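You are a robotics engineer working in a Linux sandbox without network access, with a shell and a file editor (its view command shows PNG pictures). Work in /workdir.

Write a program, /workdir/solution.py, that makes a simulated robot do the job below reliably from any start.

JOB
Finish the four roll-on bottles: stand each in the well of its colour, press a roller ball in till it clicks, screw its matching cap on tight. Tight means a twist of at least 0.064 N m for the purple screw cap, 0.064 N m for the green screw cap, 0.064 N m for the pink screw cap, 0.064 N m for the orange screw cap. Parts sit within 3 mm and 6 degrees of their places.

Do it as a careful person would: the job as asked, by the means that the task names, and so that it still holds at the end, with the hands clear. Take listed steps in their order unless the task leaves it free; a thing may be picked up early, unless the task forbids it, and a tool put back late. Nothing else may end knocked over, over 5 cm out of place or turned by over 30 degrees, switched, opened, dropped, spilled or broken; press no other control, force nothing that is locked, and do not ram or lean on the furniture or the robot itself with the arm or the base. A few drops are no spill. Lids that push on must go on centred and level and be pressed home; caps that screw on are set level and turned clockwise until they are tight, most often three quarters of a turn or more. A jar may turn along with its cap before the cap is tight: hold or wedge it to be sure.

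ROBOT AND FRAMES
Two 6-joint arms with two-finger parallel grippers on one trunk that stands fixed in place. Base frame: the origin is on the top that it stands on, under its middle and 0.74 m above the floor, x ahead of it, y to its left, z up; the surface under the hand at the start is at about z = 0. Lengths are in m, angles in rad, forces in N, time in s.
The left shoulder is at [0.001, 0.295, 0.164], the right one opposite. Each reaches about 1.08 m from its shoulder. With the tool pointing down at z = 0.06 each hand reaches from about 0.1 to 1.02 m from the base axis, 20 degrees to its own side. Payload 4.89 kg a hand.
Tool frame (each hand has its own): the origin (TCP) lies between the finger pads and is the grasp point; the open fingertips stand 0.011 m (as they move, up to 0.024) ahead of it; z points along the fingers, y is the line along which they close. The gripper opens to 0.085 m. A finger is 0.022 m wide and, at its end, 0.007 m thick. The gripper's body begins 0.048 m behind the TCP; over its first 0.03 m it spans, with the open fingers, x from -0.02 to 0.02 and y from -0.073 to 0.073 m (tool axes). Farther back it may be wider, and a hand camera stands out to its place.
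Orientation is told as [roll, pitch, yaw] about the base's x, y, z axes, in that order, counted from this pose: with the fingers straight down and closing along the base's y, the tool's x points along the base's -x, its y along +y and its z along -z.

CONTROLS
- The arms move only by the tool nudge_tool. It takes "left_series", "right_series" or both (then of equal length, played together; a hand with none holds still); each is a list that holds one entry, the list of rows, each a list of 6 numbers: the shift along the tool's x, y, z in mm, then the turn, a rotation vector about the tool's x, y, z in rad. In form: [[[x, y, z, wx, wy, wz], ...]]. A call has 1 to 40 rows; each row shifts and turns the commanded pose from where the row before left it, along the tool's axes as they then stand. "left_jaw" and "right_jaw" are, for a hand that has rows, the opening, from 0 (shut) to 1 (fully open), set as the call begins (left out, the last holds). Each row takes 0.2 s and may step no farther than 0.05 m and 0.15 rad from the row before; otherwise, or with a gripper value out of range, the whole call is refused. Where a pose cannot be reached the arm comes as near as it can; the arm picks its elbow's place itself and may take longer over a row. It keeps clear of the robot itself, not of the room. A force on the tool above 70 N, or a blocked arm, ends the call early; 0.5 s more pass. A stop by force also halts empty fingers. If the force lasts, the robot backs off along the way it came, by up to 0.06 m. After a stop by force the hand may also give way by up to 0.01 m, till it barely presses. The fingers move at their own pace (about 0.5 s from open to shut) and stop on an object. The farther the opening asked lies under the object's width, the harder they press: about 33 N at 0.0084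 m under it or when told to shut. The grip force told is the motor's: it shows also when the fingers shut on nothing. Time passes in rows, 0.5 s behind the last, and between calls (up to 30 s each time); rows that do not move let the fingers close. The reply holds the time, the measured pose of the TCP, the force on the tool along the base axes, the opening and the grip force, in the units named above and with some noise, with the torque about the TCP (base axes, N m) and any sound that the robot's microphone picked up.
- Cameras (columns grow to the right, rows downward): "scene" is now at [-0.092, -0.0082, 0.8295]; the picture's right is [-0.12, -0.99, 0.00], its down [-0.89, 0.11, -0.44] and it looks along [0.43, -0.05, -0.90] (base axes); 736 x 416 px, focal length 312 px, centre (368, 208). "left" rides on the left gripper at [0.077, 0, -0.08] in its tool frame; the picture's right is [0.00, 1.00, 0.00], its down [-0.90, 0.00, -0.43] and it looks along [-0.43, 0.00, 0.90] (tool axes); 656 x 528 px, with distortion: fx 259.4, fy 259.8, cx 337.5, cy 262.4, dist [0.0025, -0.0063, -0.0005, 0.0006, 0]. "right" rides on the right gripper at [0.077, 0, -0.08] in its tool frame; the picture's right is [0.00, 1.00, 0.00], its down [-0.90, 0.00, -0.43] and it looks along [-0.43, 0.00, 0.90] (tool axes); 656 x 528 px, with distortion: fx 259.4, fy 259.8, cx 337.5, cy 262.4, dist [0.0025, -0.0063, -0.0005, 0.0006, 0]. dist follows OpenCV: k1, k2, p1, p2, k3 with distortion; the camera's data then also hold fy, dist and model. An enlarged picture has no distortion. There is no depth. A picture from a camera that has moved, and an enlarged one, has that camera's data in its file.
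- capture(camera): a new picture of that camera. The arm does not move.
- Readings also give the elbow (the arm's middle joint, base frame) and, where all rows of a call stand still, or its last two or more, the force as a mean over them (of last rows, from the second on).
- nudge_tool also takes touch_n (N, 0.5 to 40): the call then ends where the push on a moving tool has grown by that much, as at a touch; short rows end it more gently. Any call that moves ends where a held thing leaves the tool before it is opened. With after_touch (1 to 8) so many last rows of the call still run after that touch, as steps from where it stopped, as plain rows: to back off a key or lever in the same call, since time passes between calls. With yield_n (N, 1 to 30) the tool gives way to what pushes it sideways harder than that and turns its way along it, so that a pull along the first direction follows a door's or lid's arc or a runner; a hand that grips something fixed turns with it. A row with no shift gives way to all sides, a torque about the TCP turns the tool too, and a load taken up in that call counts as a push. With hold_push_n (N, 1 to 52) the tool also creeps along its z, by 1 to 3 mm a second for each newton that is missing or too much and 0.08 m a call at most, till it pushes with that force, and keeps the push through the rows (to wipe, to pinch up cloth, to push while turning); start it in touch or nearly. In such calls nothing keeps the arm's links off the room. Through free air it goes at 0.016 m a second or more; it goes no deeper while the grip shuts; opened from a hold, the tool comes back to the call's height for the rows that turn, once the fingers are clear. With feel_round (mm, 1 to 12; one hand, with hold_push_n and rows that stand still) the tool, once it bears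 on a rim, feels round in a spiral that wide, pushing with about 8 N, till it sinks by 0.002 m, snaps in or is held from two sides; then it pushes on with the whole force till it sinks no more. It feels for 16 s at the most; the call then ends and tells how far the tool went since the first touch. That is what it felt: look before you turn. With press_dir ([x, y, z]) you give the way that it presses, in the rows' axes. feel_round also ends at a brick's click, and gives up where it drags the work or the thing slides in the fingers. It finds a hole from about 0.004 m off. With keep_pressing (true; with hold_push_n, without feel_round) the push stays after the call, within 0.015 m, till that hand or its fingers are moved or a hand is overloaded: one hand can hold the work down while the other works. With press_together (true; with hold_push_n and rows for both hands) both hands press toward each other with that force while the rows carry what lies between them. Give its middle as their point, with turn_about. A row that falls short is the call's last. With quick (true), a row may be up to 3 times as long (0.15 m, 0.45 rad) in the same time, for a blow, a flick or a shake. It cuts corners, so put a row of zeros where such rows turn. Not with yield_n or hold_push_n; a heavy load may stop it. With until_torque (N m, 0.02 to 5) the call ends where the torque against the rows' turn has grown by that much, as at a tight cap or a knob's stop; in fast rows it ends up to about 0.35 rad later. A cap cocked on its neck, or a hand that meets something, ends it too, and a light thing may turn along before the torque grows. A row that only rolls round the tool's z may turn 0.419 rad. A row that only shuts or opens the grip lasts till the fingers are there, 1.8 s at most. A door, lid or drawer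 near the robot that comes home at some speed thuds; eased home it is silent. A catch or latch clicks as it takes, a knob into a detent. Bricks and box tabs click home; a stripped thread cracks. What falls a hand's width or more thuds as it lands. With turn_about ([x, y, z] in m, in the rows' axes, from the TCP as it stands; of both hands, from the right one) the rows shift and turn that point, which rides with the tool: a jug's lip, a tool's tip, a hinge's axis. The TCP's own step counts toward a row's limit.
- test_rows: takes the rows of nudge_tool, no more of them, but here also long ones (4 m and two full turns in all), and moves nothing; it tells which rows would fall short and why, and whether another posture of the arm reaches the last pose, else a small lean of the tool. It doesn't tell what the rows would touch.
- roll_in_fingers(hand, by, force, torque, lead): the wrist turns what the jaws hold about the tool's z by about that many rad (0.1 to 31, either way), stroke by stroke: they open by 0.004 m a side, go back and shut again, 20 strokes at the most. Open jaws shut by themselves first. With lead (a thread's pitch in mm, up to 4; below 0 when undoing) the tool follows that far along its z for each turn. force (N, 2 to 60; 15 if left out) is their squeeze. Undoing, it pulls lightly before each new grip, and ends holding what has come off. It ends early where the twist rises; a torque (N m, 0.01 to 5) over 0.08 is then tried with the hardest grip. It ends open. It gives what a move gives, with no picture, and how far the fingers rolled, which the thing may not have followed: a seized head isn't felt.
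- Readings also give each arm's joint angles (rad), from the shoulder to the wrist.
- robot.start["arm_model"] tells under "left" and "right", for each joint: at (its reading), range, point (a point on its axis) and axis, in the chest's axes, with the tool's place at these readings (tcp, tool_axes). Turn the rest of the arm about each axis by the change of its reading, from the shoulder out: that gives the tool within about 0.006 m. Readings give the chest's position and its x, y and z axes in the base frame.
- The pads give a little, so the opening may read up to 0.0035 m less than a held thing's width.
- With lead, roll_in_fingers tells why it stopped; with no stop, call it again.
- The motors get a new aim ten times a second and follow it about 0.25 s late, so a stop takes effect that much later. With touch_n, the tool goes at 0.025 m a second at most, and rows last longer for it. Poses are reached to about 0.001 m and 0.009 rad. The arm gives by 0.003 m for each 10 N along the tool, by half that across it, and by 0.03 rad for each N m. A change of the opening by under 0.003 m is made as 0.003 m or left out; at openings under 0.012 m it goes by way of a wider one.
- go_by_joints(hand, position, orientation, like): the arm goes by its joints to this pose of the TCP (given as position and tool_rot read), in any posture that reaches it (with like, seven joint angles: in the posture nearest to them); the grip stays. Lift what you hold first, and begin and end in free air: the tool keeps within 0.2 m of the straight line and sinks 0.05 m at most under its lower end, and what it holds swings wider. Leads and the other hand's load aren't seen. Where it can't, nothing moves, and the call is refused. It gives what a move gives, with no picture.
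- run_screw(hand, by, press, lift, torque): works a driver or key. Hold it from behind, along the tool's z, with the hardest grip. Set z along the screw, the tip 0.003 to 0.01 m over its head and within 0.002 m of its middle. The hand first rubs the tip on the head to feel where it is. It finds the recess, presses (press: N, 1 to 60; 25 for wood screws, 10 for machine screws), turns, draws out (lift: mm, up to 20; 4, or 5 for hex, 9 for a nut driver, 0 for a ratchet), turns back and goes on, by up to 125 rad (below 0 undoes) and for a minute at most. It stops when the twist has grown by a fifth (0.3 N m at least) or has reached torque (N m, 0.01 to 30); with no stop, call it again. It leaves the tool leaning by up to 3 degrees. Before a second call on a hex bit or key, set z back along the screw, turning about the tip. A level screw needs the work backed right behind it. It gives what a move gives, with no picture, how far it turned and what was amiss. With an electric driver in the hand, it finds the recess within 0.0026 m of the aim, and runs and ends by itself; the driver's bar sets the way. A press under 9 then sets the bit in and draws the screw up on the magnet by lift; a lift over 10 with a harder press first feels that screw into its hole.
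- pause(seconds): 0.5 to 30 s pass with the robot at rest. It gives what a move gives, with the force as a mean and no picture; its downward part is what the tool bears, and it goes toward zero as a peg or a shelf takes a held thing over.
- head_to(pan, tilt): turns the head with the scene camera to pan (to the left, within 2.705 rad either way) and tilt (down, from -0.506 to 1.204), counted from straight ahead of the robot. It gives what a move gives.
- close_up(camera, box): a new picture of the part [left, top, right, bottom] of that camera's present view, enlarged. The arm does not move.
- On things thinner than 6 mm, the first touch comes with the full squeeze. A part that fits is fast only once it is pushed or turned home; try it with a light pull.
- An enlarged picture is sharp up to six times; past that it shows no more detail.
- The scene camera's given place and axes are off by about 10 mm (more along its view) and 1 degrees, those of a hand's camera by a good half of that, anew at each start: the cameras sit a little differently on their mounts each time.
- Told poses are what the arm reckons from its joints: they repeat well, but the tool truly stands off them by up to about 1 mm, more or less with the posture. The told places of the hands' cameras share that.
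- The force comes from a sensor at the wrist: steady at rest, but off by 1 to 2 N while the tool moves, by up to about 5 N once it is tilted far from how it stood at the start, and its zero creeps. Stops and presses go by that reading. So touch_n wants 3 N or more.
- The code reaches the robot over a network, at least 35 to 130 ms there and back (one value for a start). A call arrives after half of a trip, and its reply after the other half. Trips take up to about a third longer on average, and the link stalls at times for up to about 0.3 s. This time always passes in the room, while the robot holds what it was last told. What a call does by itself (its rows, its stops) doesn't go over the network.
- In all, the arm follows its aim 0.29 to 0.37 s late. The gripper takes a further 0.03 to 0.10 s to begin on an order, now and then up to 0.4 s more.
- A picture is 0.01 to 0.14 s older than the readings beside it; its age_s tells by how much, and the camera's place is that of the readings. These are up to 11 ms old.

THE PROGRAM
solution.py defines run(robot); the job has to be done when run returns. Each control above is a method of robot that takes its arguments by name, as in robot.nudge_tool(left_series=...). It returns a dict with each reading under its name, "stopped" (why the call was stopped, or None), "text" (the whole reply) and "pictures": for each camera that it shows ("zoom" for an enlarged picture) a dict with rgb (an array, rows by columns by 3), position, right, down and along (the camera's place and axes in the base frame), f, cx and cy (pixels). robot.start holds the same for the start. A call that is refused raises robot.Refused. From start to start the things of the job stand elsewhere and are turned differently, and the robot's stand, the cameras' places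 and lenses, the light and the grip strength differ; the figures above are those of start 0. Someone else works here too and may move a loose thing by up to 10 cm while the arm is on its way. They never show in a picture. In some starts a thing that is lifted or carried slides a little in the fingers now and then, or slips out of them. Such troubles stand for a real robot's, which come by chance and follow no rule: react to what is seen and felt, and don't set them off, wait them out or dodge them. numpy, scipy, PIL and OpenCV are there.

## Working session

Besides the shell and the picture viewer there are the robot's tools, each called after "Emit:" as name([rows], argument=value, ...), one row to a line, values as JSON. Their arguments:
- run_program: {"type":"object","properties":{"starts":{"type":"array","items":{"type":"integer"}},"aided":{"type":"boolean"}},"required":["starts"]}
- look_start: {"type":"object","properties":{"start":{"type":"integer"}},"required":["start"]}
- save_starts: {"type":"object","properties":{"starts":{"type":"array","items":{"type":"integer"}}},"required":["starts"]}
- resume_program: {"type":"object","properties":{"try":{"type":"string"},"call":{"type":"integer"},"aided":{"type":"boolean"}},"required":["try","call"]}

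Start 0 reads:
t: 0.0
left_position: [0.5599, 0.0341, 0.3387]
left_tool_rot: [-0.002, -0.002, -0.002]
left_force: [0.0, 0.0, 0.0]
left_ft_torque: [0.0, 0.0, 0.0]
left_width: 0.0852
left_gripper_force: 0.1
left_joint angles: [0.443, 0.298, 0.0, 1.246, 1.545, 1.571, 0.442]
left_elbow: [0.17, 0.3598, 0.5699]
right_position: [0.5393, -0.3585, 0.326]
right_tool_rot: [0.002, -0.002, -0.002]
right_force: [0.0, 0.0, 0.0]
right_ft_torque: [0.0, 0.0, 0.0]
right_width: 0.0852
right_gripper_force: 0.0
right_joint angles: [-0.154, -0.065, 0.0, 1.688, 1.623, 1.569, -0.152]
right_elbow: [0.034, -0.4091, 0.5882]
chest position: [0.0001, 0.0001, 0.1641]
chest axes: [[1.0, -0.0004, 0.0], [0.0004, 1.0, 0.0], [0.0, 0.0, 1.0]]
head pan, tilt: [-0.12, 1.117]
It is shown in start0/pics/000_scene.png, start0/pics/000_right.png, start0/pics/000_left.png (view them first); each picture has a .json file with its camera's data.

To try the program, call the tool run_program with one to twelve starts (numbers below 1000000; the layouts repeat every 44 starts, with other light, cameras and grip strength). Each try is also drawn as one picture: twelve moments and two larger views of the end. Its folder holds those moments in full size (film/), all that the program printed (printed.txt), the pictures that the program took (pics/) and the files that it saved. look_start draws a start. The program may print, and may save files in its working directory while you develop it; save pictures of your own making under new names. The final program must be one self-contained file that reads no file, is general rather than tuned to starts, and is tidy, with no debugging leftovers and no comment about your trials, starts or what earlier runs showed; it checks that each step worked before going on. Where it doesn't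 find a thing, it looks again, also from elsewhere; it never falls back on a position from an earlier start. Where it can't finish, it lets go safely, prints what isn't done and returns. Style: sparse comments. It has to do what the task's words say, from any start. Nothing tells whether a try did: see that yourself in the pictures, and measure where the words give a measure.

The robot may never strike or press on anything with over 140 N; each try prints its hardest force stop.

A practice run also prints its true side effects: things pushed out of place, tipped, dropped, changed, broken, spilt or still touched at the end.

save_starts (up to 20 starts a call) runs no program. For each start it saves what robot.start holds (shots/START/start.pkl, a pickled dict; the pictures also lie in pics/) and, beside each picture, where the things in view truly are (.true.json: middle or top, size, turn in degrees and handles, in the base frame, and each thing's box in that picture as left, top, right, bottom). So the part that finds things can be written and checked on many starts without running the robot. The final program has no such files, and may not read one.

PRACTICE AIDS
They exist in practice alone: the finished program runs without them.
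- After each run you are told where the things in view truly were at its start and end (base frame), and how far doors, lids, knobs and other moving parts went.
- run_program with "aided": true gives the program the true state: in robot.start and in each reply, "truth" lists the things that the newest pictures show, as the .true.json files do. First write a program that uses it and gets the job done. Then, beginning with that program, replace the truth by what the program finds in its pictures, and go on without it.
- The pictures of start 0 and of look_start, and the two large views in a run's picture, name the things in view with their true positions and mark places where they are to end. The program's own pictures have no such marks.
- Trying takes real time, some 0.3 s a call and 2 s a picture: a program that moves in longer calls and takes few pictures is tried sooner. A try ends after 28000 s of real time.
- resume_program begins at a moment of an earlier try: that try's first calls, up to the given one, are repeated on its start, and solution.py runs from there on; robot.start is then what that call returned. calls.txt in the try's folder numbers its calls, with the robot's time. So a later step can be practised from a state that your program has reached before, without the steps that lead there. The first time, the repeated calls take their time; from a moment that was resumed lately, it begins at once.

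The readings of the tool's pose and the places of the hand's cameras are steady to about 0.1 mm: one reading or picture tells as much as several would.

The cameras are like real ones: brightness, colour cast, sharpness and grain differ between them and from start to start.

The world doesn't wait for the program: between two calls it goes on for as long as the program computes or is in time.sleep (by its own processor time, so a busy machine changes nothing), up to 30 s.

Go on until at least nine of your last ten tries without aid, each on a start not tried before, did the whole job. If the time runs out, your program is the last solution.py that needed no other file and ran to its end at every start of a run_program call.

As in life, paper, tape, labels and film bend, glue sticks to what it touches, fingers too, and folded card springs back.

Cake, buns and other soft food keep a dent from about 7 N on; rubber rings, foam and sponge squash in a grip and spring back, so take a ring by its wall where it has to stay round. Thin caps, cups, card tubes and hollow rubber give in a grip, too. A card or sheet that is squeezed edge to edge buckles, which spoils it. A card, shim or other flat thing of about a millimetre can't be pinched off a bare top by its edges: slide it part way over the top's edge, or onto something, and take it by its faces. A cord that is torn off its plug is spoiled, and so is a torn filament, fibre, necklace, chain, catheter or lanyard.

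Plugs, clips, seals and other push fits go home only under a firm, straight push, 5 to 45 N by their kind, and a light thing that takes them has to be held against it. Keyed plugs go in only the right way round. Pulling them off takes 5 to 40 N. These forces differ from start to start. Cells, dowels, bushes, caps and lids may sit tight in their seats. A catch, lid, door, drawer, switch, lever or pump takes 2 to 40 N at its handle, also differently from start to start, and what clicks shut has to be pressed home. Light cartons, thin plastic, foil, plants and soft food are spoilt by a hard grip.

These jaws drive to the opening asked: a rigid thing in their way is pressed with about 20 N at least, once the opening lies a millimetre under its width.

```bash
cd /workdir; ls -laR . | head -50; for f in start0/pics/*.json; do echo $f; cat $f; echo; done; nproc; free -g; python3 -c "import cv2, scipy, numpy; print(cv2.__version__, scipy.__version__, numpy.__version__)"; pip list 2>/dev/null
```

```text
.:
total 16
drwxr-xr-x  4 agent agent 4096 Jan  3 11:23 .
drwxr-xr-x 22 root  root  4096 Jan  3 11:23 ..
drwxr-xr-x  2 agent agent 4096 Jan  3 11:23 pics
drwxr-xr-x  3 agent agent 4096 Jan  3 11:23 start0

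./pics:
total 8
drwxr-xr-x 2 agent agent 4096 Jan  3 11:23 .
drwxr-xr-x 4 agent agent 4096 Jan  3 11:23 ..

./start0:
total 12
drwxr-xr-x 3 agent agent 4096 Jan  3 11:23 .
drwxr-xr-x 4 agent agent 4096 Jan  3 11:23 ..
drwxr-xr-x 2 agent agent 4096 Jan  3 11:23 pics

./start0/pics:
total 1424
drwxr-xr-x 2 agent agent   4096 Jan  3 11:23 .
drwxr-xr-x 3 agent agent   4096 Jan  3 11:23 ..
-rw-r--r-- 1 agent agent    276 Jan  1  1970 000_left.json
-rw-r--r-- 1 agent agent 485612 Jan  1  1970 000_left.png
-rw-r--r-- 1 agent agent    274 Jan  1  1970 000_right.json
-rw-r--r-- 1 agent agent 492661 Jan  1  1970 000_right.png
-rw-r--r-- 1 agent agent    199 Jan  1  1970 000_scene.json
-rw-r--r-- 1 agent agent 454345 Jan  1  1970 000_scene.png
start0/pics/000_left.json
{"position": [0.4826, 0.0342, 0.4192], "right": [0.0019, 1.0, -0.0008], "down": [0.9025, -0.0014, 0.4309], "along": [0.4309, -0.0015, -0.9025], "f": 259.4, "cx": 337.5, "cy": 262.4, "fy": 259.8, "dist": [0.0025, -0.0063, -0.0005, 0.0006, 0], "model": "radial", "age_s": 0.024}
start0/pics/000_right.json
{"position": [0.4614, -0.3573, 0.405], "right": [0.0012, 1.0, 0.0011], "down": [0.9023, -0.0015, 0.4312], "along": [0.4313, 0.0005, -0.9022], "f": 259.4, "cx": 337.5, "cy": 262.4, "fy": 259.8, "dist": [0.0025, -0.0063, -0.0005, 0.0006, 0], "model": "radial", "age_s": 0.038}
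start0/pics/000_scene.json
{"position": [-0.092, -0.0082, 0.8295], "right": [-0.1202, -0.9928, 0.0], "down": [-0.8924, 0.108, -0.4381], "along": [0.4349, -0.0526, -0.8989], "f": 312.3, "cx": 368.0, "cy": 208.0, "age_s": 0.039}
2
               total        used        free      shared  buff/cache   available
Mem:               3           0           3           0           0           3
Swap:              0           0           0
4.12.0 1.16.1 2.3.5
```

View /workdir/start0/pics/000_scene.png

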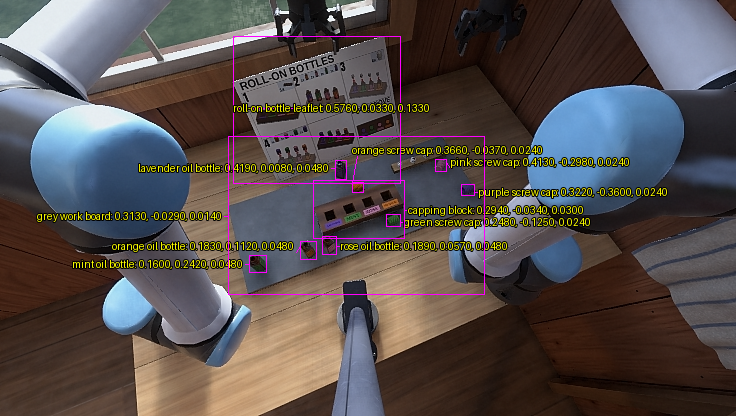

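View /workdir/start0/pics/000_right.png

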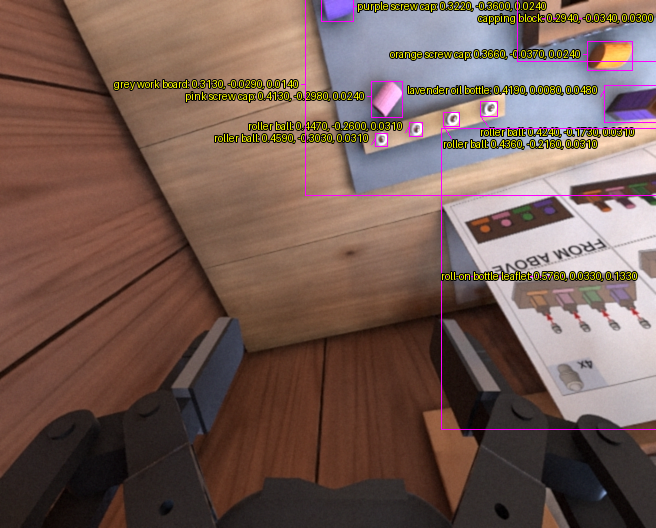

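View /workdir/start0/pics/000_left.png

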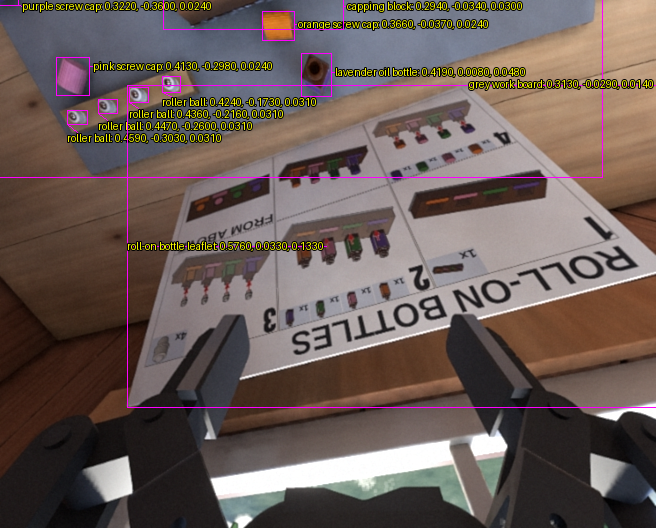

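Emit:
save_starts(starts=[0,1,2,3,4,5,6,7,8,9,10,11,12,13,14,15,16,17,18,19])

```text
shots/0: start.pkl, pics/000_scene.true.json, pics/000_right.true.json, pics/000_left.true.json
shots/1: start.pkl, pics/000_scene.true.json, pics/000_right.true.json, pics/000_left.true.json
shots/2: start.pkl, pics/000_scene.true.json, pics/000_right.true.json, pics/000_left.true.json
shots/3: start.pkl, pics/000_scene.true.json, pics/000_right.true.json, pics/000_left.true.json
shots/4: start.pkl, pics/000_scene.true.json, pics/000_right.true.json, pics/000_left.true.json
shots/5: start.pkl, pics/000_scene.true.json, pics/000_right.true.json, pics/000_left.true.json
shots/6: start.pkl, pics/000_scene.true.json, pics/000_right.true.json, pics/000_left.true.json
shots/7: start.pkl, pics/000_scene.true.json, pics/000_right.true.json, pics/000_left.true.json
shots/8: start.pkl, pics/000_scene.true.json, pics/000_right.true.json, pics/000_left.true.json
shots/9: start.pkl, pics/000_scene.true.json, pics/000_right.true.json, pics/000_left.true.json
shots/10: start.pkl, pics/000_scene.true.json, pics/000_right.true.json, pics/000_left.true.json
shots/11: start.pkl, pics/000_scene.true.json, pics/000_right.true.json, pics/000_left.true.json
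shots/12: start.pkl, pics/000_scene.true.json, pics/000_right.true.json, pics/000_left.true.json
shots/13: start.pkl, pics/000_scene.true.json, pics/000_right.true.json, pics/000_left.true.json
shots/14: start.pkl, pics/000_scene.true.json, pics/000_right.true.json, pics/000_left.true.json
shots/15: start.pkl, pics/000_scene.true.json, pics/000_right.true.json, pics/000_left.true.json
shots/16: start.pkl, pics/000_scene.true.json, pics/000_right.true.json, pics/000_left.true.json
shots/17: start.pkl, pics/000_scene.true.json, pics/000_right.true.json, pics/000_left.true.json
shots/18: start.pkl, pics/000_scene.true.json, pics/000_right.true.json, pics/000_left.true.json
shots/19: start.pkl, pics/000_scene.true.json, pics/000_right.true.json, pics/000_left.true.json
```

Emit:
look_start(start=1)

```text
t: 0.0
left_position: [0.4857, 0.2805, 0.2955]
left_tool_rot: [-0.002, 0.0, 0.0]
left_force: [0.0, 0.0, 0.0]
left_ft_torque: [0.0, 0.0, 0.0]
left_width: 0.0852
left_gripper_force: 0.0
left_joint angles: [0.012, -0.147, 0.0, 1.838, 1.691, 1.569, 0.01]
left_elbow: [-0.002, 0.4138, 0.5839]
right_position: [0.5428, -0.1418, 0.2991]
right_tool_rot: [0.0, 0.001, 0.002]
right_force: [0.0, 0.0, 0.0]
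right_ft_torque: [0.0, 0.0, 0.0]
right_width: 0.0852
right_gripper_force: 0.0
right_joint angles: [0.279, 0.122, 0.0, 1.564, 1.684, 1.571, 0.279]
right_elbow: [0.1081, -0.399, 0.5859]
chest position: [0.0, 0.0001, 0.164]
chest axes: [[1.0, 0.0, 0.0], [0.0, 1.0, 0.0], [0.0, 0.0, 1.0]]
head pan, tilt: [-0.124, 1.075]
pictures: runs/002_start1/pics/000_scene.png, runs/002_start1/pics/000_right.png, runs/002_start1/pics/000_left.png
```

```bash
cd /workdir; ls shots/0 shots/0/pics; cat shots/0/pics/000_scene.true.json; echo; cat shots/0/pics/000_right.true.json; python3 -c "
import pickle
d=pickle.load(open('shots/0/start.pkl','rb'))
for k,v in d.items():
    if k=='pictures':
        for c,p in v.items(): print(c,{a:(b if a!='rgb' else b.shape) for a,b in p.items()})
    else: print(k,repr(v))
"
```

```text
shots/0:
pics
start.pkl

shots/0/pics:
000_left.json
000_left.png
000_left.true.json
000_right.json
000_right.png
000_right.true.json
000_scene.json
000_scene.png
000_scene.true.json
{"time_s": 0.0, "things": [{"name": "lavender oil bottle", "centre": [0.419, 0.008, 0.048], "size": [0.025, 0.025, 0.071], "yaw": 155.0, "tilt": 0, "foot_top_z": [0.012, 0.083], "box": [335, 160, 346, 179]}, {"name": "mint oil bottle", "centre": [0.16, 0.242, 0.048], "size": [0.025, 0.025, 0.071], "yaw": -170.0, "tilt": 0, "foot_top_z": [0.012, 0.083], "box": [249, 255, 266, 272]}, {"name": "rose oil bottle", "centre": [0.189, 0.057, 0.048], "size": [0.025, 0.025, 0.071], "yaw": -145.0, "tilt": 0, "foot_top_z": [0.012, 0.083], "box": [322, 236, 336, 254]}, {"name": "orange oil bottle", "centre": [0.183, 0.112, 0.048], "size": [0.025, 0.025, 0.071], "yaw": 33.0, "tilt": 0, "foot_top_z": [0.012, 0.083], "box": [300, 241, 316, 259]}, {"name": "roller ball", "centre": [0.424, -0.173, 0.031], "size":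 [0.016, 0.016, 0.024], "yaw": -75.0, "tilt": 0, "foot_top_z": [0.019, 0.043]}, {"name": "purple screw cap", "centre": [0.322, -0.36, 0.024], "size": [0.024, 0.024, 0.031], "yaw": -87.0, "tilt": 90, "foot_top_z": [0.012, 0.036], "box": [461, 184, 474, 195]}, {"name": "roller ball", "centre": [0.436, -0.216, 0.031], "size": [0.016, 0.016, 0.024], "yaw": -75.0, "tilt": 0, "foot_top_z": [0.019, 0.043]}, {"name": "green screw cap", "centre": [0.248, -0.125, 0.024], "size": [0.024, 0.024, 0.031], "yaw": 116.0, "tilt": 90, "foot_top_z": [0.012, 0.036], "box": [386, 214, 400, 226]}, {"name": "roller ball", "centre": [0.447, -0.26, 0.031], "size": [0.016, 0.016, 0.024], "yaw": -75.0, "tilt": 0, "foot_top_z": [0.019, 0.043]}, {"name": "pink screw cap", "centre": [0.413, -0.298, 0.024], "size": [0.024, 0.024, 0.031], "yaw": -82.0, "tilt": 90, "foot_top_z": [0.012, 0.036], "box": [435, 159, 446, 171]}, {"name": "roller ball", "centre": [0.459, -0.303, 0.031], "size": [0.016, 0.016, 0.024], "yaw": -75.0, "tilt": 0, "foot_top_z": [0.019, 0.043]}, {"name": "orange screw cap", "centre": [0.366, -0.037, 0.024], "size": [0.024, 0.024, 0.031], "yaw": 137.0, "tilt": 90, "foot_top_z": [0.012, 0.036], "box": [352, 182, 363, 192]}, {"name": "roll-on bottle leaflet", "centre": [0.576, 0.033, 0.133], "size": [0.42, 0.193, 0.265], "yaw": -72.0, "tilt": 0, "foot_top_z": [0.0, 0.265], "box": [233, 36, 400, 183]}, {"name": "capping block", "centre": [0.294, -0.034, 0.03], "size": [0.244, 0.084, 0.036], "yaw": -75.0, "tilt": 0, "foot_top_z": [0.012, 0.048], "box": [313, 180, 404, 238]}, {"name": "grey work board", "centre": [0.313, -0.029, 0.014], "size": [0.7, 0.27, 0.028], "yaw": -75.0, "tilt": 0, "foot_top_z": [0.0, 0.028], "box": [228, 136, 484, 294]}]}
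{"time_s": 0.0, "things": [{"name": "lavender oil bottle", "centre": [0.419, 0.008, 0.048], "size": [0.025, 0.025, 0.071], "yaw": 155.0, "tilt": 0, "foot_top_z": [0.012, 0.083], "box": [604, 85, 686, 122]}, {"name": "mint oil bottle", "centre": [0.16, 0.242, 0.048], "size": [0.025, 0.025, 0.071], "yaw": -170.0, "tilt": 0, "foot_top_z": [0.012, 0.083]}, {"name": "rose oil bottle", "centre": [0.189, 0.057, 0.048], "size": [0.025, 0.025, 0.071], "yaw": -145.0, "tilt": 0, "foot_top_z": [0.012, 0.083]}, {"name": "orange oil bottle", "centre": [0.183, 0.112, 0.048], "size": [0.025, 0.025, 0.071], "yaw": 33.0, "tilt": 0, "foot_top_z": [0.012, 0.083]}, {"name": "roller ball", "centre": [0.424, -0.173, 0.031], "size": [0.016, 0.016, 0.024], "yaw": -75.0, "tilt": 0, "foot_top_z": [0.019, 0.043], "box": [480, 101, 497, 116]}, {"name": "purple screw cap", "centre": [0.322, -0.36, 0.024], "size": [0.024, 0.024, 0.031], "yaw": -87.0, "tilt": 90, "foot_top_z": [0.012, 0.036], "box": [321, -18, 353, 21]}, {"name": "roller ball", "centre": [0.436, -0.216, 0.031], "size": [0.016, 0.016, 0.024], "yaw": -75.0, "tilt": 0, "foot_top_z": [0.019, 0.043], "box": [443, 112, 459, 126]}, {"name": "green screw cap", "centre": [0.248, -0.125, 0.024], "size": [0.024, 0.024, 0.031], "yaw": 116.0, "tilt": 90, "foot_top_z": [0.012, 0.036]}, {"name": "roller ball", "centre": [0.447, -0.26, 0.031], "size": [0.016, 0.016, 0.024], "yaw": -75.0, "tilt": 0, "foot_top_z": [0.019, 0.043], "box": [409, 122, 422, 136]}, {"name": "pink screw cap", "centre": [0.413, -0.298, 0.024], "size": [0.024, 0.024, 0.031], "yaw": -82.0, "tilt": 90, "foot_top_z": [0.012, 0.036], "box": [371, 81, 402, 117]}, {"name": "roller ball", "centre": [0.459, -0.303, 0.031], "size": [0.016, 0.016, 0.024], "yaw": -75.0, "tilt": 0, "foot_top_z":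 [0.019, 0.043], "box": [375, 133, 387, 146]}, {"name": "orange screw cap", "centre": [0.366, -0.037, 0.024], "size": [0.024, 0.024, 0.031], "yaw": 137.0, "tilt": 90, "foot_top_z": [0.012, 0.036], "box": [587, 41, 632, 70]}, {"name": "roll-on bottle leaflet", "centre": [0.576, 0.033, 0.133], "size": [0.42, 0.193, 0.265], "yaw": -72.0, "tilt": 0, "foot_top_z": [0.0, 0.265], "box": [441, 128, 689, 429]}, {"name": "capping block", "centre": [0.294, -0.034, 0.03], "size": [0.244, 0.084, 0.036], "yaw": -75.0, "tilt": 0, "foot_top_z": [0.012, 0.048], "box": [517, -23, 686, 61]}, {"name": "grey work board", "centre": [0.313, -0.029, 0.014], "size": [0.7, 0.27, 0.028], "yaw": -75.0, "tilt": 0, "foot_top_z": [0.0, 0.028], "box": [305, -25, 691, 195]}]}stopped None
text 't: 0.0\nleft_position: [0.5599, 0.0341, 0.3387]\nleft_tool_rot: [-0.002, -0.002, -0.002]\nleft_force: [0.0, 0.0, 0.0]\nleft_ft_torque: [0.0, 0.0, 0.0]\nleft_width: 0.0852\nleft_gripper_force: 0.1\nleft_joint angles: [0.443, 0.298, 0.0, 1.246, 1.545, 1.571, 0.442]\nleft_elbow: [0.17, 0.3598, 0.5699]\nright_position: [0.5393, -0.3585, 0.326]\nright_tool_rot: [0.002, -0.002, -0.002]\nright_force: [0.0, 0.0, 0.0]\nright_ft_torque: [0.0, 0.0, 0.0]\nright_width: 0.0852\nright_gripper_force: 0.0\nright_joint angles: [-0.154, -0.065, 0.0, 1.688, 1.623, 1.569, -0.152]\nright_elbow: [0.034, -0.4091, 0.5882]\nchest position: [0.0001, 0.0001, 0.1641]\nchest axes: [[1.0, -0.0004, 0.0], [0.0004, 1.0, 0.0], [0.0, 0.0, 1.0]]\nhead pan, tilt: [-0.12, 1.117]'
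t 0.0
left_position [0.5599, 0.0341, 0.3387]
left_tool_rot [-0.002, -0.002, -0.002]
left_force [0.0, 0.0, 0.0]
left_ft_torque [0.0, 0.0, 0.0]
left_width 0.0852
left_gripper_force 0.1
left_joint angles [0.443, 0.298, 0.0, 1.246, 1.545, 1.571, 0.442]
left_elbow [0.17, 0.3598, 0.5699]
right_position [0.5393, -0.3585, 0.326]
right_tool_rot [0.002, -0.002, -0.002]
right_force [0.0, 0.0, 0.0]
right_ft_torque [0.0, 0.0, 0.0]
right_width 0.0852
right_gripper_force 0.0
right_joint angles [-0.154, -0.065, 0.0, 1.688, 1.623, 1.569, -0.152]
right_elbow [0.034, -0.4091, 0.5882]
chest position [0.0001, 0.0001, 0.1641]
chest axes [[1.0, -0.0004, 0.0], [0.0004, 1.0, 0.0], [0.0, 0.0, 1.0]]
head pan, tilt [-0.12, 1.117]
scene {'position': array([-0.092 , -0.0082,  0.8295]), 'right': array([-0.1202, -0.9928,  0.    ]), 'down': array([-0.8924,  0.108 , -0.4381]), 'along': array([ 0.4349, -0.0526, -0.8989]), 'f': 312.3, 'cx': 368.0, 'cy': 208.0, 'age_s': 0.039, 'rgb': (416, 736, 3)}
right {'position': array([ 0.4614, -0.3573,  0.405 ]), 'right': array([0.0012, 1.    , 0.0011]), 'down': array([ 0.9023, -0.0015,  0.4312]), 'along': array([ 4.313e-01,  5.000e-04, -9.022e-01]), 'f': 259.4, 'cx': 337.5, 'cy': 262.4, 'fy': 259.8, 'dist': array([ 0.0025, -0.0063, -0.0005,  0.0006,  0.    ]), 'model': 'radial', 'age_s': 0.038, 'rgb': (528, 656, 3)}
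left {'position': array([0.4826, 0.0342, 0.4192]), 'right': array([ 1.9e-03,  1.0e+00, -8.0e-04]), 'down': array([ 0.9025, -0.0014,  0.4309]), 'along': array([ 0.4309, -0.0015, -0.9025]), 'f': 259.4, 'cx': 337.5, 'cy': 262.4, 'fy': 259.8, 'dist': array([ 0.0025, -0.0063, -0.0005,  0.0006,  0.    ]), 'model': 'radial', 'age_s': 0.024, 'rgb': (528, 656, 3)}
arm_model {'left': {'at': [0.44314, 0.29828, 0.0, 1.24582, 1.54531, 1.57045, 0.44139], 'range': [[-2.96706, 2.96706], [-1.65806, 1.95477], [0.0, 0.0], [0.03491, 2.86234], [-1.15192, 4.76475], [-2.96706, 2.96706], [-3.05433, 3.05433]], 'point': [[0.06, 0.42, 0.0], [0.0008, 0.2953, 0.0], [0.0008, 0.2953, 0.0], [0.1698, 0.3601, 0.4063], [0.5238, 0.1921, 0.4168], [0.4694, 0.0774, 0.4168], [0.5598, 0.0344, 0.3169]], 'axis': [[0.0, 0.0, -1.0], [0.4288, 0.9034, 0.0], [0.0, 0.0, 0.0], [0.4288, 0.9034, 0.0], [-0.4288, -0.9034, 0.0], [0.9034, -0.4288, 0.0013], [-0.001, 0.0009, 1.0]], 'slides': [False, False, False, False, False, False, False], 'tcp': [0.56, 0.0343, 0.1748], 'tool_axes': [[-1.0, 0.0018, -0.001], [0.0018, 1.0, -0.0009], [0.001, -0.0009, -1.0]]}, 'right': {'at': [-0.15324, -0.0644, 0.0, 1.68704, 1.62385, 1.5694, -0.15237], 'range': [[-2.96706, 2.96706], [-1.65806, 1.95477], [0.0, 0.0], [0.03491, 2.86234], [-1.15192, 4.76475], [-2.96706, 2.96706], [-3.05433, 3.05433]], 'point': [[0.06, -0.42, 0.0], [0.0811, -0.2836, 0.0], [0.0811, -0.2836, 0.0], [0.0341, -0.4089, 0.4242], [0.4209, -0.4687, 0.4038], [0.4403, -0.3432, 0.4038], [0.5393, -0.3583, 0.3039]], 'axis': [[0.0, 0.0, 1.0], [0.1527, 0.9883, 0.0], [0.0, 0.0, 0.0], [0.1527, 0.9883, 0.0], [-0.1527, -0.9883, 0.0], [-0.9883, 0.1527, -0.0012], [0.0014, 0.0011, -1.0]], 'slides': [False, False, False, False, False, False, False], 'tcp': [0.5395, -0.3582, 0.1619], 'tool_axes':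 [[-1.0, 0.0009, -0.0014], [0.0009, 1.0, 0.0011], [0.0014, 0.0011, -1.0]]}}
```

View /workdir/runs/002_start1/pics/000_scene.png

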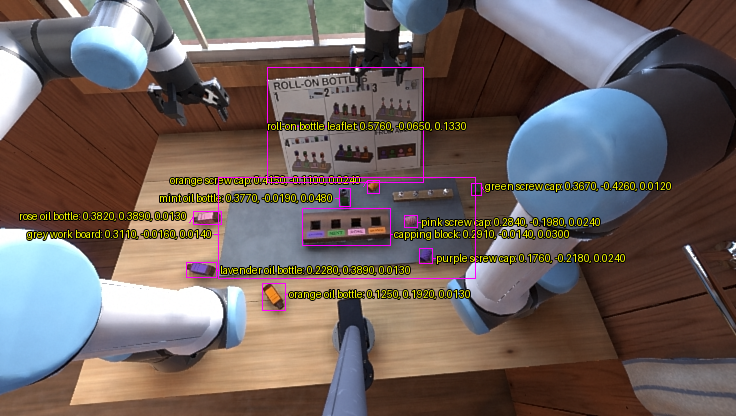

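```bash
cd /workdir; cat > /workdir/stat.py <<'E'
import json,glob,sys
for s in range(44):
    try: d=json.load(open(f'shots/{s}/pics/000_scene.true.json'))
    except: continue
    print('==',s)
    for t in d['things']:
        if t['name']=='roller ball': 
            print('   ball',t['centre'],t['yaw'],t['tilt'],end='');continue
        print('\n ' if False else '',t['name'][:14].ljust(14),t['centre'],t['size'],t['yaw'],t['tilt'],t['foot_top_z'], [k for k in t if k not in('name','centre','size','yaw','tilt','foot_top_z','box')])
E
mv stat.py stats_.py; python3 stats_.py | head -150
```

```text
== 0
 lavender oil b [0.419, 0.008, 0.048] [0.025, 0.025, 0.071] 155.0 0 [0.012, 0.083] []
 mint oil bottl [0.16, 0.242, 0.048] [0.025, 0.025, 0.071] -170.0 0 [0.012, 0.083] []
 rose oil bottl [0.189, 0.057, 0.048] [0.025, 0.025, 0.071] -145.0 0 [0.012, 0.083] []
 orange oil bot [0.183, 0.112, 0.048] [0.025, 0.025, 0.071] 33.0 0 [0.012, 0.083] []
   ball [0.424, -0.173, 0.031] -75.0 0 purple screw c [0.322, -0.36, 0.024] [0.024, 0.024, 0.031] -87.0 90 [0.012, 0.036] []
   ball [0.436, -0.216, 0.031] -75.0 0 green screw ca [0.248, -0.125, 0.024] [0.024, 0.024, 0.031] 116.0 90 [0.012, 0.036] []
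   ball [0.447, -0.26, 0.031] -75.0 0 pink screw cap [0.413, -0.298, 0.024] [0.024, 0.024, 0.031] -82.0 90 [0.012, 0.036] []
   ball [0.459, -0.303, 0.031] -75.0 0 orange screw c [0.366, -0.037, 0.024] [0.024, 0.024, 0.031] 137.0 90 [0.012, 0.036] []
 roll-on bottle [0.576, 0.033, 0.133] [0.42, 0.193, 0.265] -72.0 0 [0.0, 0.265] []
 capping block  [0.294, -0.034, 0.03] [0.244, 0.084, 0.036] -75.0 0 [0.012, 0.048] []
 grey work boar [0.313, -0.029, 0.014] [0.7, 0.27, 0.028] -75.0 0 [0.0, 0.028] []
== 1
 lavender oil b [0.228, 0.389, 0.013] [0.025, 0.025, 0.071] 161.0 90 [0.0, 0.025] []
 mint oil bottl [0.377, -0.019, 0.048] [0.025, 0.025, 0.071] 79.0 0 [0.012, 0.083] []
 rose oil bottl [0.382, 0.389, 0.013] [0.025, 0.025, 0.071] 180.0 90 [0.0, 0.025] []
 orange oil bot [0.125, 0.192, 0.013] [0.025, 0.025, 0.071] 33.0 90 [0.0, 0.025] []
   ball [0.369, -0.188, 0.031] -94.0 0 purple screw c [0.176, -0.218, 0.024] [0.024, 0.024, 0.031] 48.0 90 [0.008, 0.04] []
   ball [0.366, -0.233, 0.031] -94.0 0 green screw ca [0.367, -0.426, 0.012] [0.024, 0.024, 0.031] 78.0 90 [-0.004, 0.028] []
   ball [0.363, -0.278, 0.031] -94.0 0 pink screw cap [0.284, -0.198, 0.024] [0.024, 0.024, 0.031] 16.0 90 [0.008, 0.04] []
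   ball [0.359, -0.322, 0.031] -94.0 0 orange screw c [0.415, -0.11, 0.024] [0.024, 0.024, 0.031] 36.0 90 [0.007, 0.041] []
 roll-on bottle [0.576, -0.065, 0.133] [0.42, 0.193, 0.265] -90.0 0 [0.0, 0.265] []
 capping block  [0.291, -0.014, 0.03] [0.244, 0.084, 0.036] -94.0 0 [0.012, 0.048] []
 grey work boar [0.311, -0.016, 0.014] [0.7, 0.27, 0.028] -94.0 0 [0.0, 0.028] []
== 2
 lavender oil b [0.291, 0.34, 0.048] [0.025, 0.025, 0.071] -126.0 0 [0.012, 0.083] []
 mint oil bottl [0.126, 0.115, 0.048] [0.025, 0.025, 0.071] -73.0 0 [0.012, 0.083] []
 rose oil bottl [0.329, 0.448, 0.013] [0.025, 0.025, 0.071] -23.0 90 [0.0, 0.025] []
 orange oil bot [0.32, 0.138, 0.048] [0.025, 0.025, 0.071] 146.0 0 [0.012, 0.083] []
   ball [0.249, -0.113, 0.031] -102.0 0 purple screw c [0.297, -0.058, 0.024] [0.024, 0.024, 0.031] 31.0 90 [0.01, 0.039] []
   ball [0.239, -0.157, 0.031] -102.0 0 green screw ca [0.073, -0.088, 0.024] [0.024, 0.024, 0.031] 16.0 90 [0.007, 0.041] []
   ball [0.229, -0.201, 0.031] -102.0 0 pink screw cap [0.283, -0.004, 0.024] [0.024, 0.024, 0.031] 25.0 90 [0.007, 0.041] []
   ball [0.22, -0.245, 0.031] -102.0 0 orange screw c [0.017, -0.242, 0.024] [0.024, 0.024, 0.031] 31.0 90 [0.009, 0.038] []
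 roll-on bottle [0.463, -0.042, 0.133] [0.42, 0.193, 0.265] -100.0 0 [0.0, 0.265] []
 capping block  [0.197, 0.07, 0.03] [0.244, 0.084, 0.036] -102.0 0 [0.012, 0.048] []
 grey work boar [0.217, 0.065, 0.014] [0.7, 0.27, 0.028] -102.0 0 [0.0, 0.028] []
== 3
 lavender oil b [0.306, 0.125, 0.048] [0.025, 0.025, 0.071] -20.0 0 [0.012, 0.083] []
 mint oil bottl [0.203, 0.068, 0.048] [0.025, 0.025, 0.071] 92.0 0 [0.012, 0.083] []
 rose oil bottl [0.486, 0.193, 0.048] [0.025, 0.025, 0.071] 39.0 0 [0.012, 0.083] []
 orange oil bot [0.442, -0.055, 0.048] [0.025, 0.025, 0.071] 43.0 0 [0.012, 0.083] []
   ball [0.364, -0.278, 0.031] -97.0 0 purple screw c [0.384, -0.443, 0.024] [0.024, 0.024, 0.031] -162.0 90 [0.012, 0.036] []
   ball [0.358, -0.322, 0.031] -97.0 0 green screw ca [0.43, 0.008, 0.024] [0.024, 0.024, 0.031] 171.0 90 [0.012, 0.036] []
   ball [0.353, -0.367, 0.031] -97.0 0 pink screw cap [0.239, -0.324, 0.024] [0.024, 0.024, 0.031] -119.0 90 [0.012, 0.036] []
   ball [0.347, -0.412, 0.031] -97.0 0 orange screw c [0.3, -0.502, 0.012] [0.024, 0.024, 0.031] 130.0 90 [-0.003, 0.027] []
 roll-on bottle [0.58, -0.163, 0.133] [0.42, 0.193, 0.265] -98.0 0 [0.0, 0.265] []
 capping block  [0.295, -0.1, 0.03] [0.244, 0.084, 0.036] -97.0 0 [0.012, 0.048] []
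 grey work boar [0.315, -0.103, 0.014] [0.7, 0.27, 0.028] -97.0 0 [0.0, 0.028] []
== 4
 lavender oil b [0.377, 0.094, 0.048] [0.025, 0.025, 0.071] -35.0 0 [0.012, 0.083] []
 mint oil bottl [0.172, 0.21, 0.048] [0.025, 0.025, 0.071] -1.0 0 [0.012, 0.083] []
 rose oil bottl [0.377, 0.146, 0.048] [0.025, 0.025, 0.071] -142.0 0 [0.012, 0.083] []
 orange oil bot [0.428, 0.241, 0.048] [0.025, 0.025, 0.071] -52.0 0 [0.012, 0.083] []
   ball [0.328, -0.149, 0.031] -97.0 0 purple screw c [0.143, -0.222, 0.024] [0.024, 0.024, 0.031] -106.0 90 [0.012, 0.036] []
   ball [0.323, -0.193, 0.031] -97.0 0 green screw ca [0.168, 0.13, 0.024] [0.024, 0.024, 0.031] 40.0 90 [0.012, 0.036] []
   ball [0.317, -0.238, 0.031] -97.0 0 pink screw cap [0.278, -0.23, 0.024] [0.024, 0.024, 0.031] 76.0 90 [0.012, 0.036] []
 roll-on bottle [0.55, -0.027, 0.133] [0.42, 0.193, 0.265] -95.0 0 [0.0, 0.265] []
 capping block  [0.259, 0.029, 0.03] [0.244, 0.084, 0.036] -97.0 0 [0.012, 0.048] []
 grey work boar [0.279, 0.026, 0.014] [0.7, 0.27, 0.028] -97.0 0 [0.0, 0.028] []
== 5
 lavender oil b [0.256, 0.243, 0.048] [0.025, 0.025, 0.071] 76.0 0 [0.012, 0.083] []
 mint oil bottl [0.151, 0.311, 0.048] [0.025, 0.025, 0.071] 163.0 0 [0.012, 0.083] []
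 rose oil bottl [0.331, 0.009, 0.048] [0.025, 0.025, 0.071] -76.0 0 [0.012, 0.083] []
 orange oil bot [0.381, -0.021, 0.048] [0.025, 0.025, 0.071] -72.0 0 [0.012, 0.083] []
   ball [0.378, -0.17, 0.031] -79.0 0 purple screw c [0.17, -0.085, 0.024] [0.024, 0.024, 0.031] -163.0 90 [0.012, 0.036] []
   ball [0.386, -0.214, 0.031] -79.0 0 green screw ca [0.309, -0.363, 0.024] [0.024, 0.024, 0.031] 45.0 90 [0.012, 0.036] []
   ball [0.395, -0.259, 0.031] -79.0 0 pink screw cap [0.115, 0.026, 0.012] [0.024, 0.024, 0.031] -149.0 90 [-0.005, 0.029] []
   ball [0.403, -0.303, 0.031] -79.0 0 orange screw c [0.183, -0.201, 0.024] [0.024, 0.024, 0.031] -73.0 90 [0.012, 0.036] []
 roll-on bottle [0.531, 0.067, 0.133] [0.42, 0.193, 0.265] -78.0 0 [0.0, 0.265] []
== 6
 lavender oil b [0.175, -0.069, 0.048] [0.025, 0.025, 0.071] -1.0 0 [0.012, 0.083] []
 mint oil bottl [0.341, 0.132, 0.048] [0.025, 0.025, 0.071] -165.0 0 [0.012, 0.083] []
 rose oil bottl [0.362, 0.206, 0.048] [0.025, 0.025, 0.071] 26.0 0 [0.012, 0.083] []
 orange oil bot [0.418, 0.343, 0.013] [0.025, 0.025, 0.071] 80.0 90 [0.0, 0.025] []
   ball [0.354, -0.23, 0.031] -99.0 0 purple screw c [0.216, -0.237, 0.024] [0.024, 0.024, 0.031] 130.0 90 [0.01, 0.039] []
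   ball [0.348, -0.274, 0.031] -99.0 0 green screw ca [0.421, 0.071, 0.024] [0.024, 0.024, 0.031] -55.0 90 [0.009, 0.039] []
   ball [0.341, -0.319, 0.031] -99.0 0 pink screw cap [0.21, 0.015, 0.024] [0.024, 0.024, 0.031] -112.0 90 [0.009, 0.039] []
   ball [0.334, -0.363, 0.031] -99.0 0 orange screw c [0.423, -0.373, 0.016] [0.024, 0.024, 0.031] 12.0 180 [0.0, 0.031] []
 roll-on bottle [0.599, 0.004, 0.133] [0.42, 0.193, 0.265] -97.0 0 [0.0, 0.265] []
 grey work boar [0.31, -0.054, 0.014] [0.7, 0.27, 0.028] -99.0 0 [0.0, 0.028] []
 capping block  [0.29, -0.051, 0.03] [0.244, 0.084, 0.036] -99.0 0 [0.012, 0.048] []
== 7
 lavender oil b [0.237, 0.338, 0.048] [0.025, 0.025, 0.071] 90.0 0 [0.012, 0.083] []
 mint oil bottl [0.214, 0.199, 0.048] [0.025, 0.025, 0.071] 61.0 0 [0.012, 0.083] []
 rose oil bottl [0.421, 0.332, 0.048] [0.025, 0.025, 0.071] 79.0 0 [0.012, 0.083] []
 orange oil bot [0.456, 0.114, 0.048] [0.025, 0.025, 0.071] -114.0 0 [0.012, 0.083] []
   ball [0.417, -0.169, 0.031] -89.0 0 purple screw c [0.452, -0.109, 0.024] [0.024, 0.024, 0.031] 153.0 90 [0.012, 0.036] []
   ball [0.418, -0.214, 0.031] -89.0 0 green screw ca [0.344, -0.342, 0.024] [0.024, 0.024, 0.031] -2.0 90 [0.012, 0.036] []
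   ball [0.419, -0.259, 0.031] -89.0 0 pink screw cap [0.247, 0.079, 0.024] [0.024, 0.024, 0.031] 136.0 90 [0.012, 0.036] []
   ball [0.419, -0.304, 0.031] -89.0 0 orange screw c [0.468, -0.169, 0.024] [0.024, 0.024, 0.031] -148.0 90 [0.012, 0.036] []
 roll-on bottle [0.596, 0.038, 0.133] [0.42, 0.193, 0.265] -89.0 0 [0.0, 0.265] []
 capping block  [0.324, -0.003, 0.03] [0.244, 0.084, 0.036] -89.0 0 [0.012, 0.048] []
 grey work boar [0.344, -0.002, 0.014] [0.7, 0.27, 0.028] -89.0 0 [0.0, 0.028] []
== 8
 lavender oil b [0.274, 0.125, 0.048] [0.025, 0.025, 0.071] -113.0 0 [0.012, 0.083] []
 mint oil bottl [0.314, 0.196, 0.048] [0.025, 0.025, 0.071] -150.0 0 [0.012, 0.083] []
 rose oil bottl [0.266, 0.213, 0.048] [0.025, 0.025, 0.071] 89.0 0 [0.012, 0.083] []
 orange oil bot [0.131, 0.007, 0.048] [0.025, 0.025, 0.071] -178.0 0 [0.012, 0.083] []
   ball [0.349, -0.154, 0.031] -76.0 0 purple screw c [0.053, -0.078, 0.012] [0.024, 0.024, 0.031] 50.0 90 [-0.003, 0.027] []
   ball [0.361, -0.198, 0.031] -76.0 0 green screw ca [0.439, -0.252, 0.024] [0.024, 0.024, 0.031] 94.0 88 [0.009, 0.039] []
   ball [0.372, -0.242, 0.031] -76.0 0 pink screw cap [0.144, -0.113, 0.024] [0.024, 0.024, 0.031] 98.0 90 [0.011, 0.038] []
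   ball [0.383, -0.285, 0.031] -76.0 0 orange screw c [0.286, 0.022, 0.024] [0.024, 0.024, 0.031] -78.0 90 [0.011, 0.038] []
 roll-on bottle [0.52, -0.022, 0.133] [0.42, 0.193, 0.265] -77.0 0 [0.0, 0.265] []
== 9
 lavender oil b [0.421, 0.15, 0.048] [0.025, 0.025, 0.071] 27.0 0 [0.012, 0.083] []
 mint oil bottl [0.44, 0.014, 0.048] [0.025, 0.025, 0.071] 49.0 0 [0.012, 0.083] []
 rose oil bottl [0.46, 0.326, 0.048] [0.025, 0.025, 0.071] -75.0 0 [0.012, 0.083] []
 orange oil bot [0.472, 0.23, 0.048] [0.025, 0.025, 0.071] 31.0 0 [0.012, 0.083] []
   ball [0.414, -0.154, 0.031] -94.0 0 purple screw c [0.423, -0.117, 0.024] [0.024, 0.024, 0.031] 172.0 90 [0.012, 0.036] []
   ball [0.41, -0.199, 0.031] -94.0 0 green screw ca [0.469, -0.392, 0.012] [0.024, 0.024, 0.031] 111.0 90 [-0.004, 0.028] []
   ball [0.407, -0.244, 0.031] -94.0 0 pink screw cap [0.235, -0.083, 0.024] [0.024, 0.024, 0.031] 123.0 90 [0.012, 0.036] []
   ball [0.403, -0.289, 0.031] -94.0 0 orange screw c [0.227, -0.319, 0.024] [0.024, 0.024, 0.031] -56.0 90 [0.012, 0.036] []
 roll-on bottle [0.624, 0.091, 0.133] [0.42, 0.193, 0.265] -98.0 0 [0.0, 0.265] []
 capping block  [0.337, 0.02, 0.03] [0.244, 0.084, 0.036] -94.0 0 [0.012, 0.048] []
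 grey work boar [0.357, 0.018, 0.014] [0.7, 0.27, 0.028] -94.0 0 [0.0, 0.028] []
== 10
 lavender oil b [0.392, -0.177, 0.048] [0.025, 0.025, 0.071] 146.0 0 [0.012, 0.083] []
 mint oil bottl [0.257, 0.081, 0.048] [0.025, 0.025, 0.071] -72.0 0 [0.012, 0.083] []
 rose oil bottl [0.395, 0.203, 0.048] [0.025, 0.025, 0.071] 90.0 0 [0.012, 0.083] []
 orange oil bot [0.286, 0.268, 0.048] [0.025, 0.025, 0.071] 140.0 0 [0.012, 0.083] []
   ball [0.41, -0.217, 0.031] -80.0 0 purple screw c [0.194, -0.132, 0.024] [0.024, 0.024, 0.031] -60.0 90 [0.009, 0.038] []
   ball [0.418, -0.261, 0.031] -80.0 0 green screw ca [0.247, -0.34, 0.024] [0.024, 0.024, 0.031] 15.0 90 [0.007, 0.041] []
   ball [0.425, -0.305, 0.031] -80.0 0 pink screw cap [0.439, -0.095, 0.024] [0.024, 0.024, 0.031] 49.0 90 [0.007, 0.041] []
   ball [0.433, -0.35, 0.031] -80.0 0 orange screw c [0.482, -0.284, 0.024] [0.024, 0.024, 0.031] 178.0 89 [0.009, 0.039] []
 roll-on bottle [0.559, 0.037, 0.133] [0.42, 0.193, 0.265] -80.0 0 [0.0, 0.265] []
 capping block  [0.293, -0.067, 0.03] [0.244, 0.084, 0.036] -80.0 0 [0.012, 0.048] []
 grey work boar [0.313, -0.064, 0.014] [0.7, 0.27, 0.028] -80.0 0 [0.0, 0.028] []
== 11
 lavender oil b [0.251, 0.375, 0.048] [0.025, 0.025, 0.071] -57.0 0 [0.012, 0.083] []
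 mint oil bottl [0.422, 0.31, 0.048] [0.025, 0.025, 0.071] 68.0 0 [0.012, 0.083] []
 rose oil bottl [0.209, 0.105, 0.048] [0.025, 0.025, 0.071] -51.0 0 [0.012, 0.083] []
 orange oil bot [0.332, 0.271, 0.048] [0.025, 0.025, 0.071] -120.0 0 [0.012, 0.083] []
   ball [0.383, -0.105, 0.031] -94.0 0 purple screw c [0.177, -0.304, 0.012] [0.024, 0.024, 0.031] -100.0 89 [-0.005, 0.029] []
   ball [0.38, -0.15, 0.031] -94.0 0 green screw ca [0.273, -0.264, 0.024] [0.024, 0.024, 0.031] 75.0 90 [0.012, 0.036] []
   ball [0.376, -0.195, 0.031] -94.0 0 pink screw cap [0.323, -0.162, 0.024] [0.024, 0.024, 0.031] 91.0 90 [0.012, 0.036] []
   ball [0.373, -0.24, 0.031] -94.0 0 orange screw c [0.386, 0.016, 0.024] [0.024, 0.024, 0.031] 9.0 90 [0.012, 0.036] []
 roll-on bottle [0.601, 0.072, 0.133] [0.42, 0.193, 0.265] -96.0 0 [0.0, 0.265] []
 grey work boar [0.326, 0.067, 0.014] [0.7, 0.27, 0.028] -94.0 0 [0.0, 0.028] []
 capping block  [0.306, 0.068, 0.03] [0.244, 0.084, 0.036] -94.0 0 [0.012, 0.048] []
== 12
 lavender oil b [0.384, -0.067, 0.048] [0.025, 0.025, 0.071] -80.0 0 [0.012, 0.083] []
 mint oil bottl [0.327, 0.322, 0.048] [0.025, 0.025, 0.071] 54.0 0 [0.012, 0.083] []
 rose oil bottl [0.242, 0.257, 0.048] [0.025, 0.025, 0.071] 11.0 0 [0.012, 0.083] []
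 orange oil bot [0.125, 0.276, 0.013] [0.025, 0.025, 0.071] -125.0 90 [0.0, 0.025] []
   ball [0.316, -0.154, 0.031] -100.0 0 purple screw c [0.141, -0.131, 0.024] [0.024, 0.024, 0.031] 156.0 90 [0.012, 0.036] []
   ball [0.308, -0.198, 0.031] -100.0 0 green screw ca [0.382, -0.013, 0.024] [0.024, 0.024, 0.031] -138.0 90 [0.012, 0.036] []
   ball [0.3, -0.242, 0.031] -100.0 0 pink screw cap [0.113, 0.123, 0.012] [0.024, 0.024, 0.031] -150.0 89 [-0.005, 0.029] []
   ball [0.293, -0.287, 0.031] -100.0 0 orange screw c [0.199, -0.306, 0.024] [0.024, 0.024, 0.031] 146.0 90 [0.012, 0.036] []
 roll-on bottle [0.539, -0.056, 0.133] [0.42, 0.193, 0.265] -97.0 0 [0.0, 0.265] []
== 13
```

Emit:
save_starts(starts=[20,21,22,23,24,25,26,27,28,29,30,31,32,33,34,35,36,37,38,39])

```text
shots/20: start.pkl, pics/000_scene.true.json, pics/000_right.true.json, pics/000_left.true.json
shots/21: start.pkl, pics/000_scene.true.json, pics/000_right.true.json, pics/000_left.true.json
shots/22: start.pkl, pics/000_scene.true.json, pics/000_right.true.json, pics/000_left.true.json
shots/23: start.pkl, pics/000_scene.true.json, pics/000_right.true.json, pics/000_left.true.json
shots/24: start.pkl, pics/000_scene.true.json, pics/000_right.true.json, pics/000_left.true.json
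shots/25: start.pkl, pics/000_scene.true.json, pics/000_right.true.json, pics/000_left.true.json
shots/26: start.pkl, pics/000_scene.true.json, pics/000_right.true.json, pics/000_left.true.json
shots/27: start.pkl, pics/000_scene.true.json, pics/000_right.true.json, pics/000_left.true.json
shots/28: start.pkl, pics/000_scene.true.json, pics/000_right.true.json, pics/000_left.true.json
shots/29: start.pkl, pics/000_scene.true.json, pics/000_right.true.json, pics/000_left.true.json
shots/30: start.pkl, pics/000_scene.true.json, pics/000_right.true.json, pics/000_left.true.json
shots/31: start.pkl, pics/000_scene.true.json, pics/000_right.true.json, pics/000_left.true.json
shots/32: start.pkl, pics/000_scene.true.json, pics/000_right.true.json, pics/000_left.true.json
shots/33: start.pkl, pics/000_scene.true.json, pics/000_right.true.json, pics/000_left.true.json
shots/34: start.pkl, pics/000_scene.true.json, pics/000_right.true.json, pics/000_left.true.json
shots/35: start.pkl, pics/000_scene.true.json, pics/000_right.true.json, pics/000_left.true.json
shots/36: start.pkl, pics/000_scene.true.json, pics/000_right.true.json, pics/000_left.true.json
shots/37: start.pkl, pics/000_scene.true.json, pics/000_right.true.json, pics/000_left.true.json
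shots/38: start.pkl, pics/000_scene.true.json, pics/000_right.true.json, pics/000_left.true.json
shots/39: start.pkl, pics/000_scene.true.json, pics/000_right.true.json, pics/000_left.true.json
```

Emit:
save_starts(starts=[40,41,42,43])

```text
shots/40: start.pkl, pics/000_scene.true.json, pics/000_right.true.json, pics/000_left.true.json
shots/41: start.pkl, pics/000_scene.true.json, pics/000_right.true.json, pics/000_left.true.json
shots/42: start.pkl, pics/000_scene.true.json, pics/000_right.true.json, pics/000_left.true.json
shots/43: start.pkl, pics/000_scene.true.json, pics/000_right.true.json, pics/000_left.true.json
```

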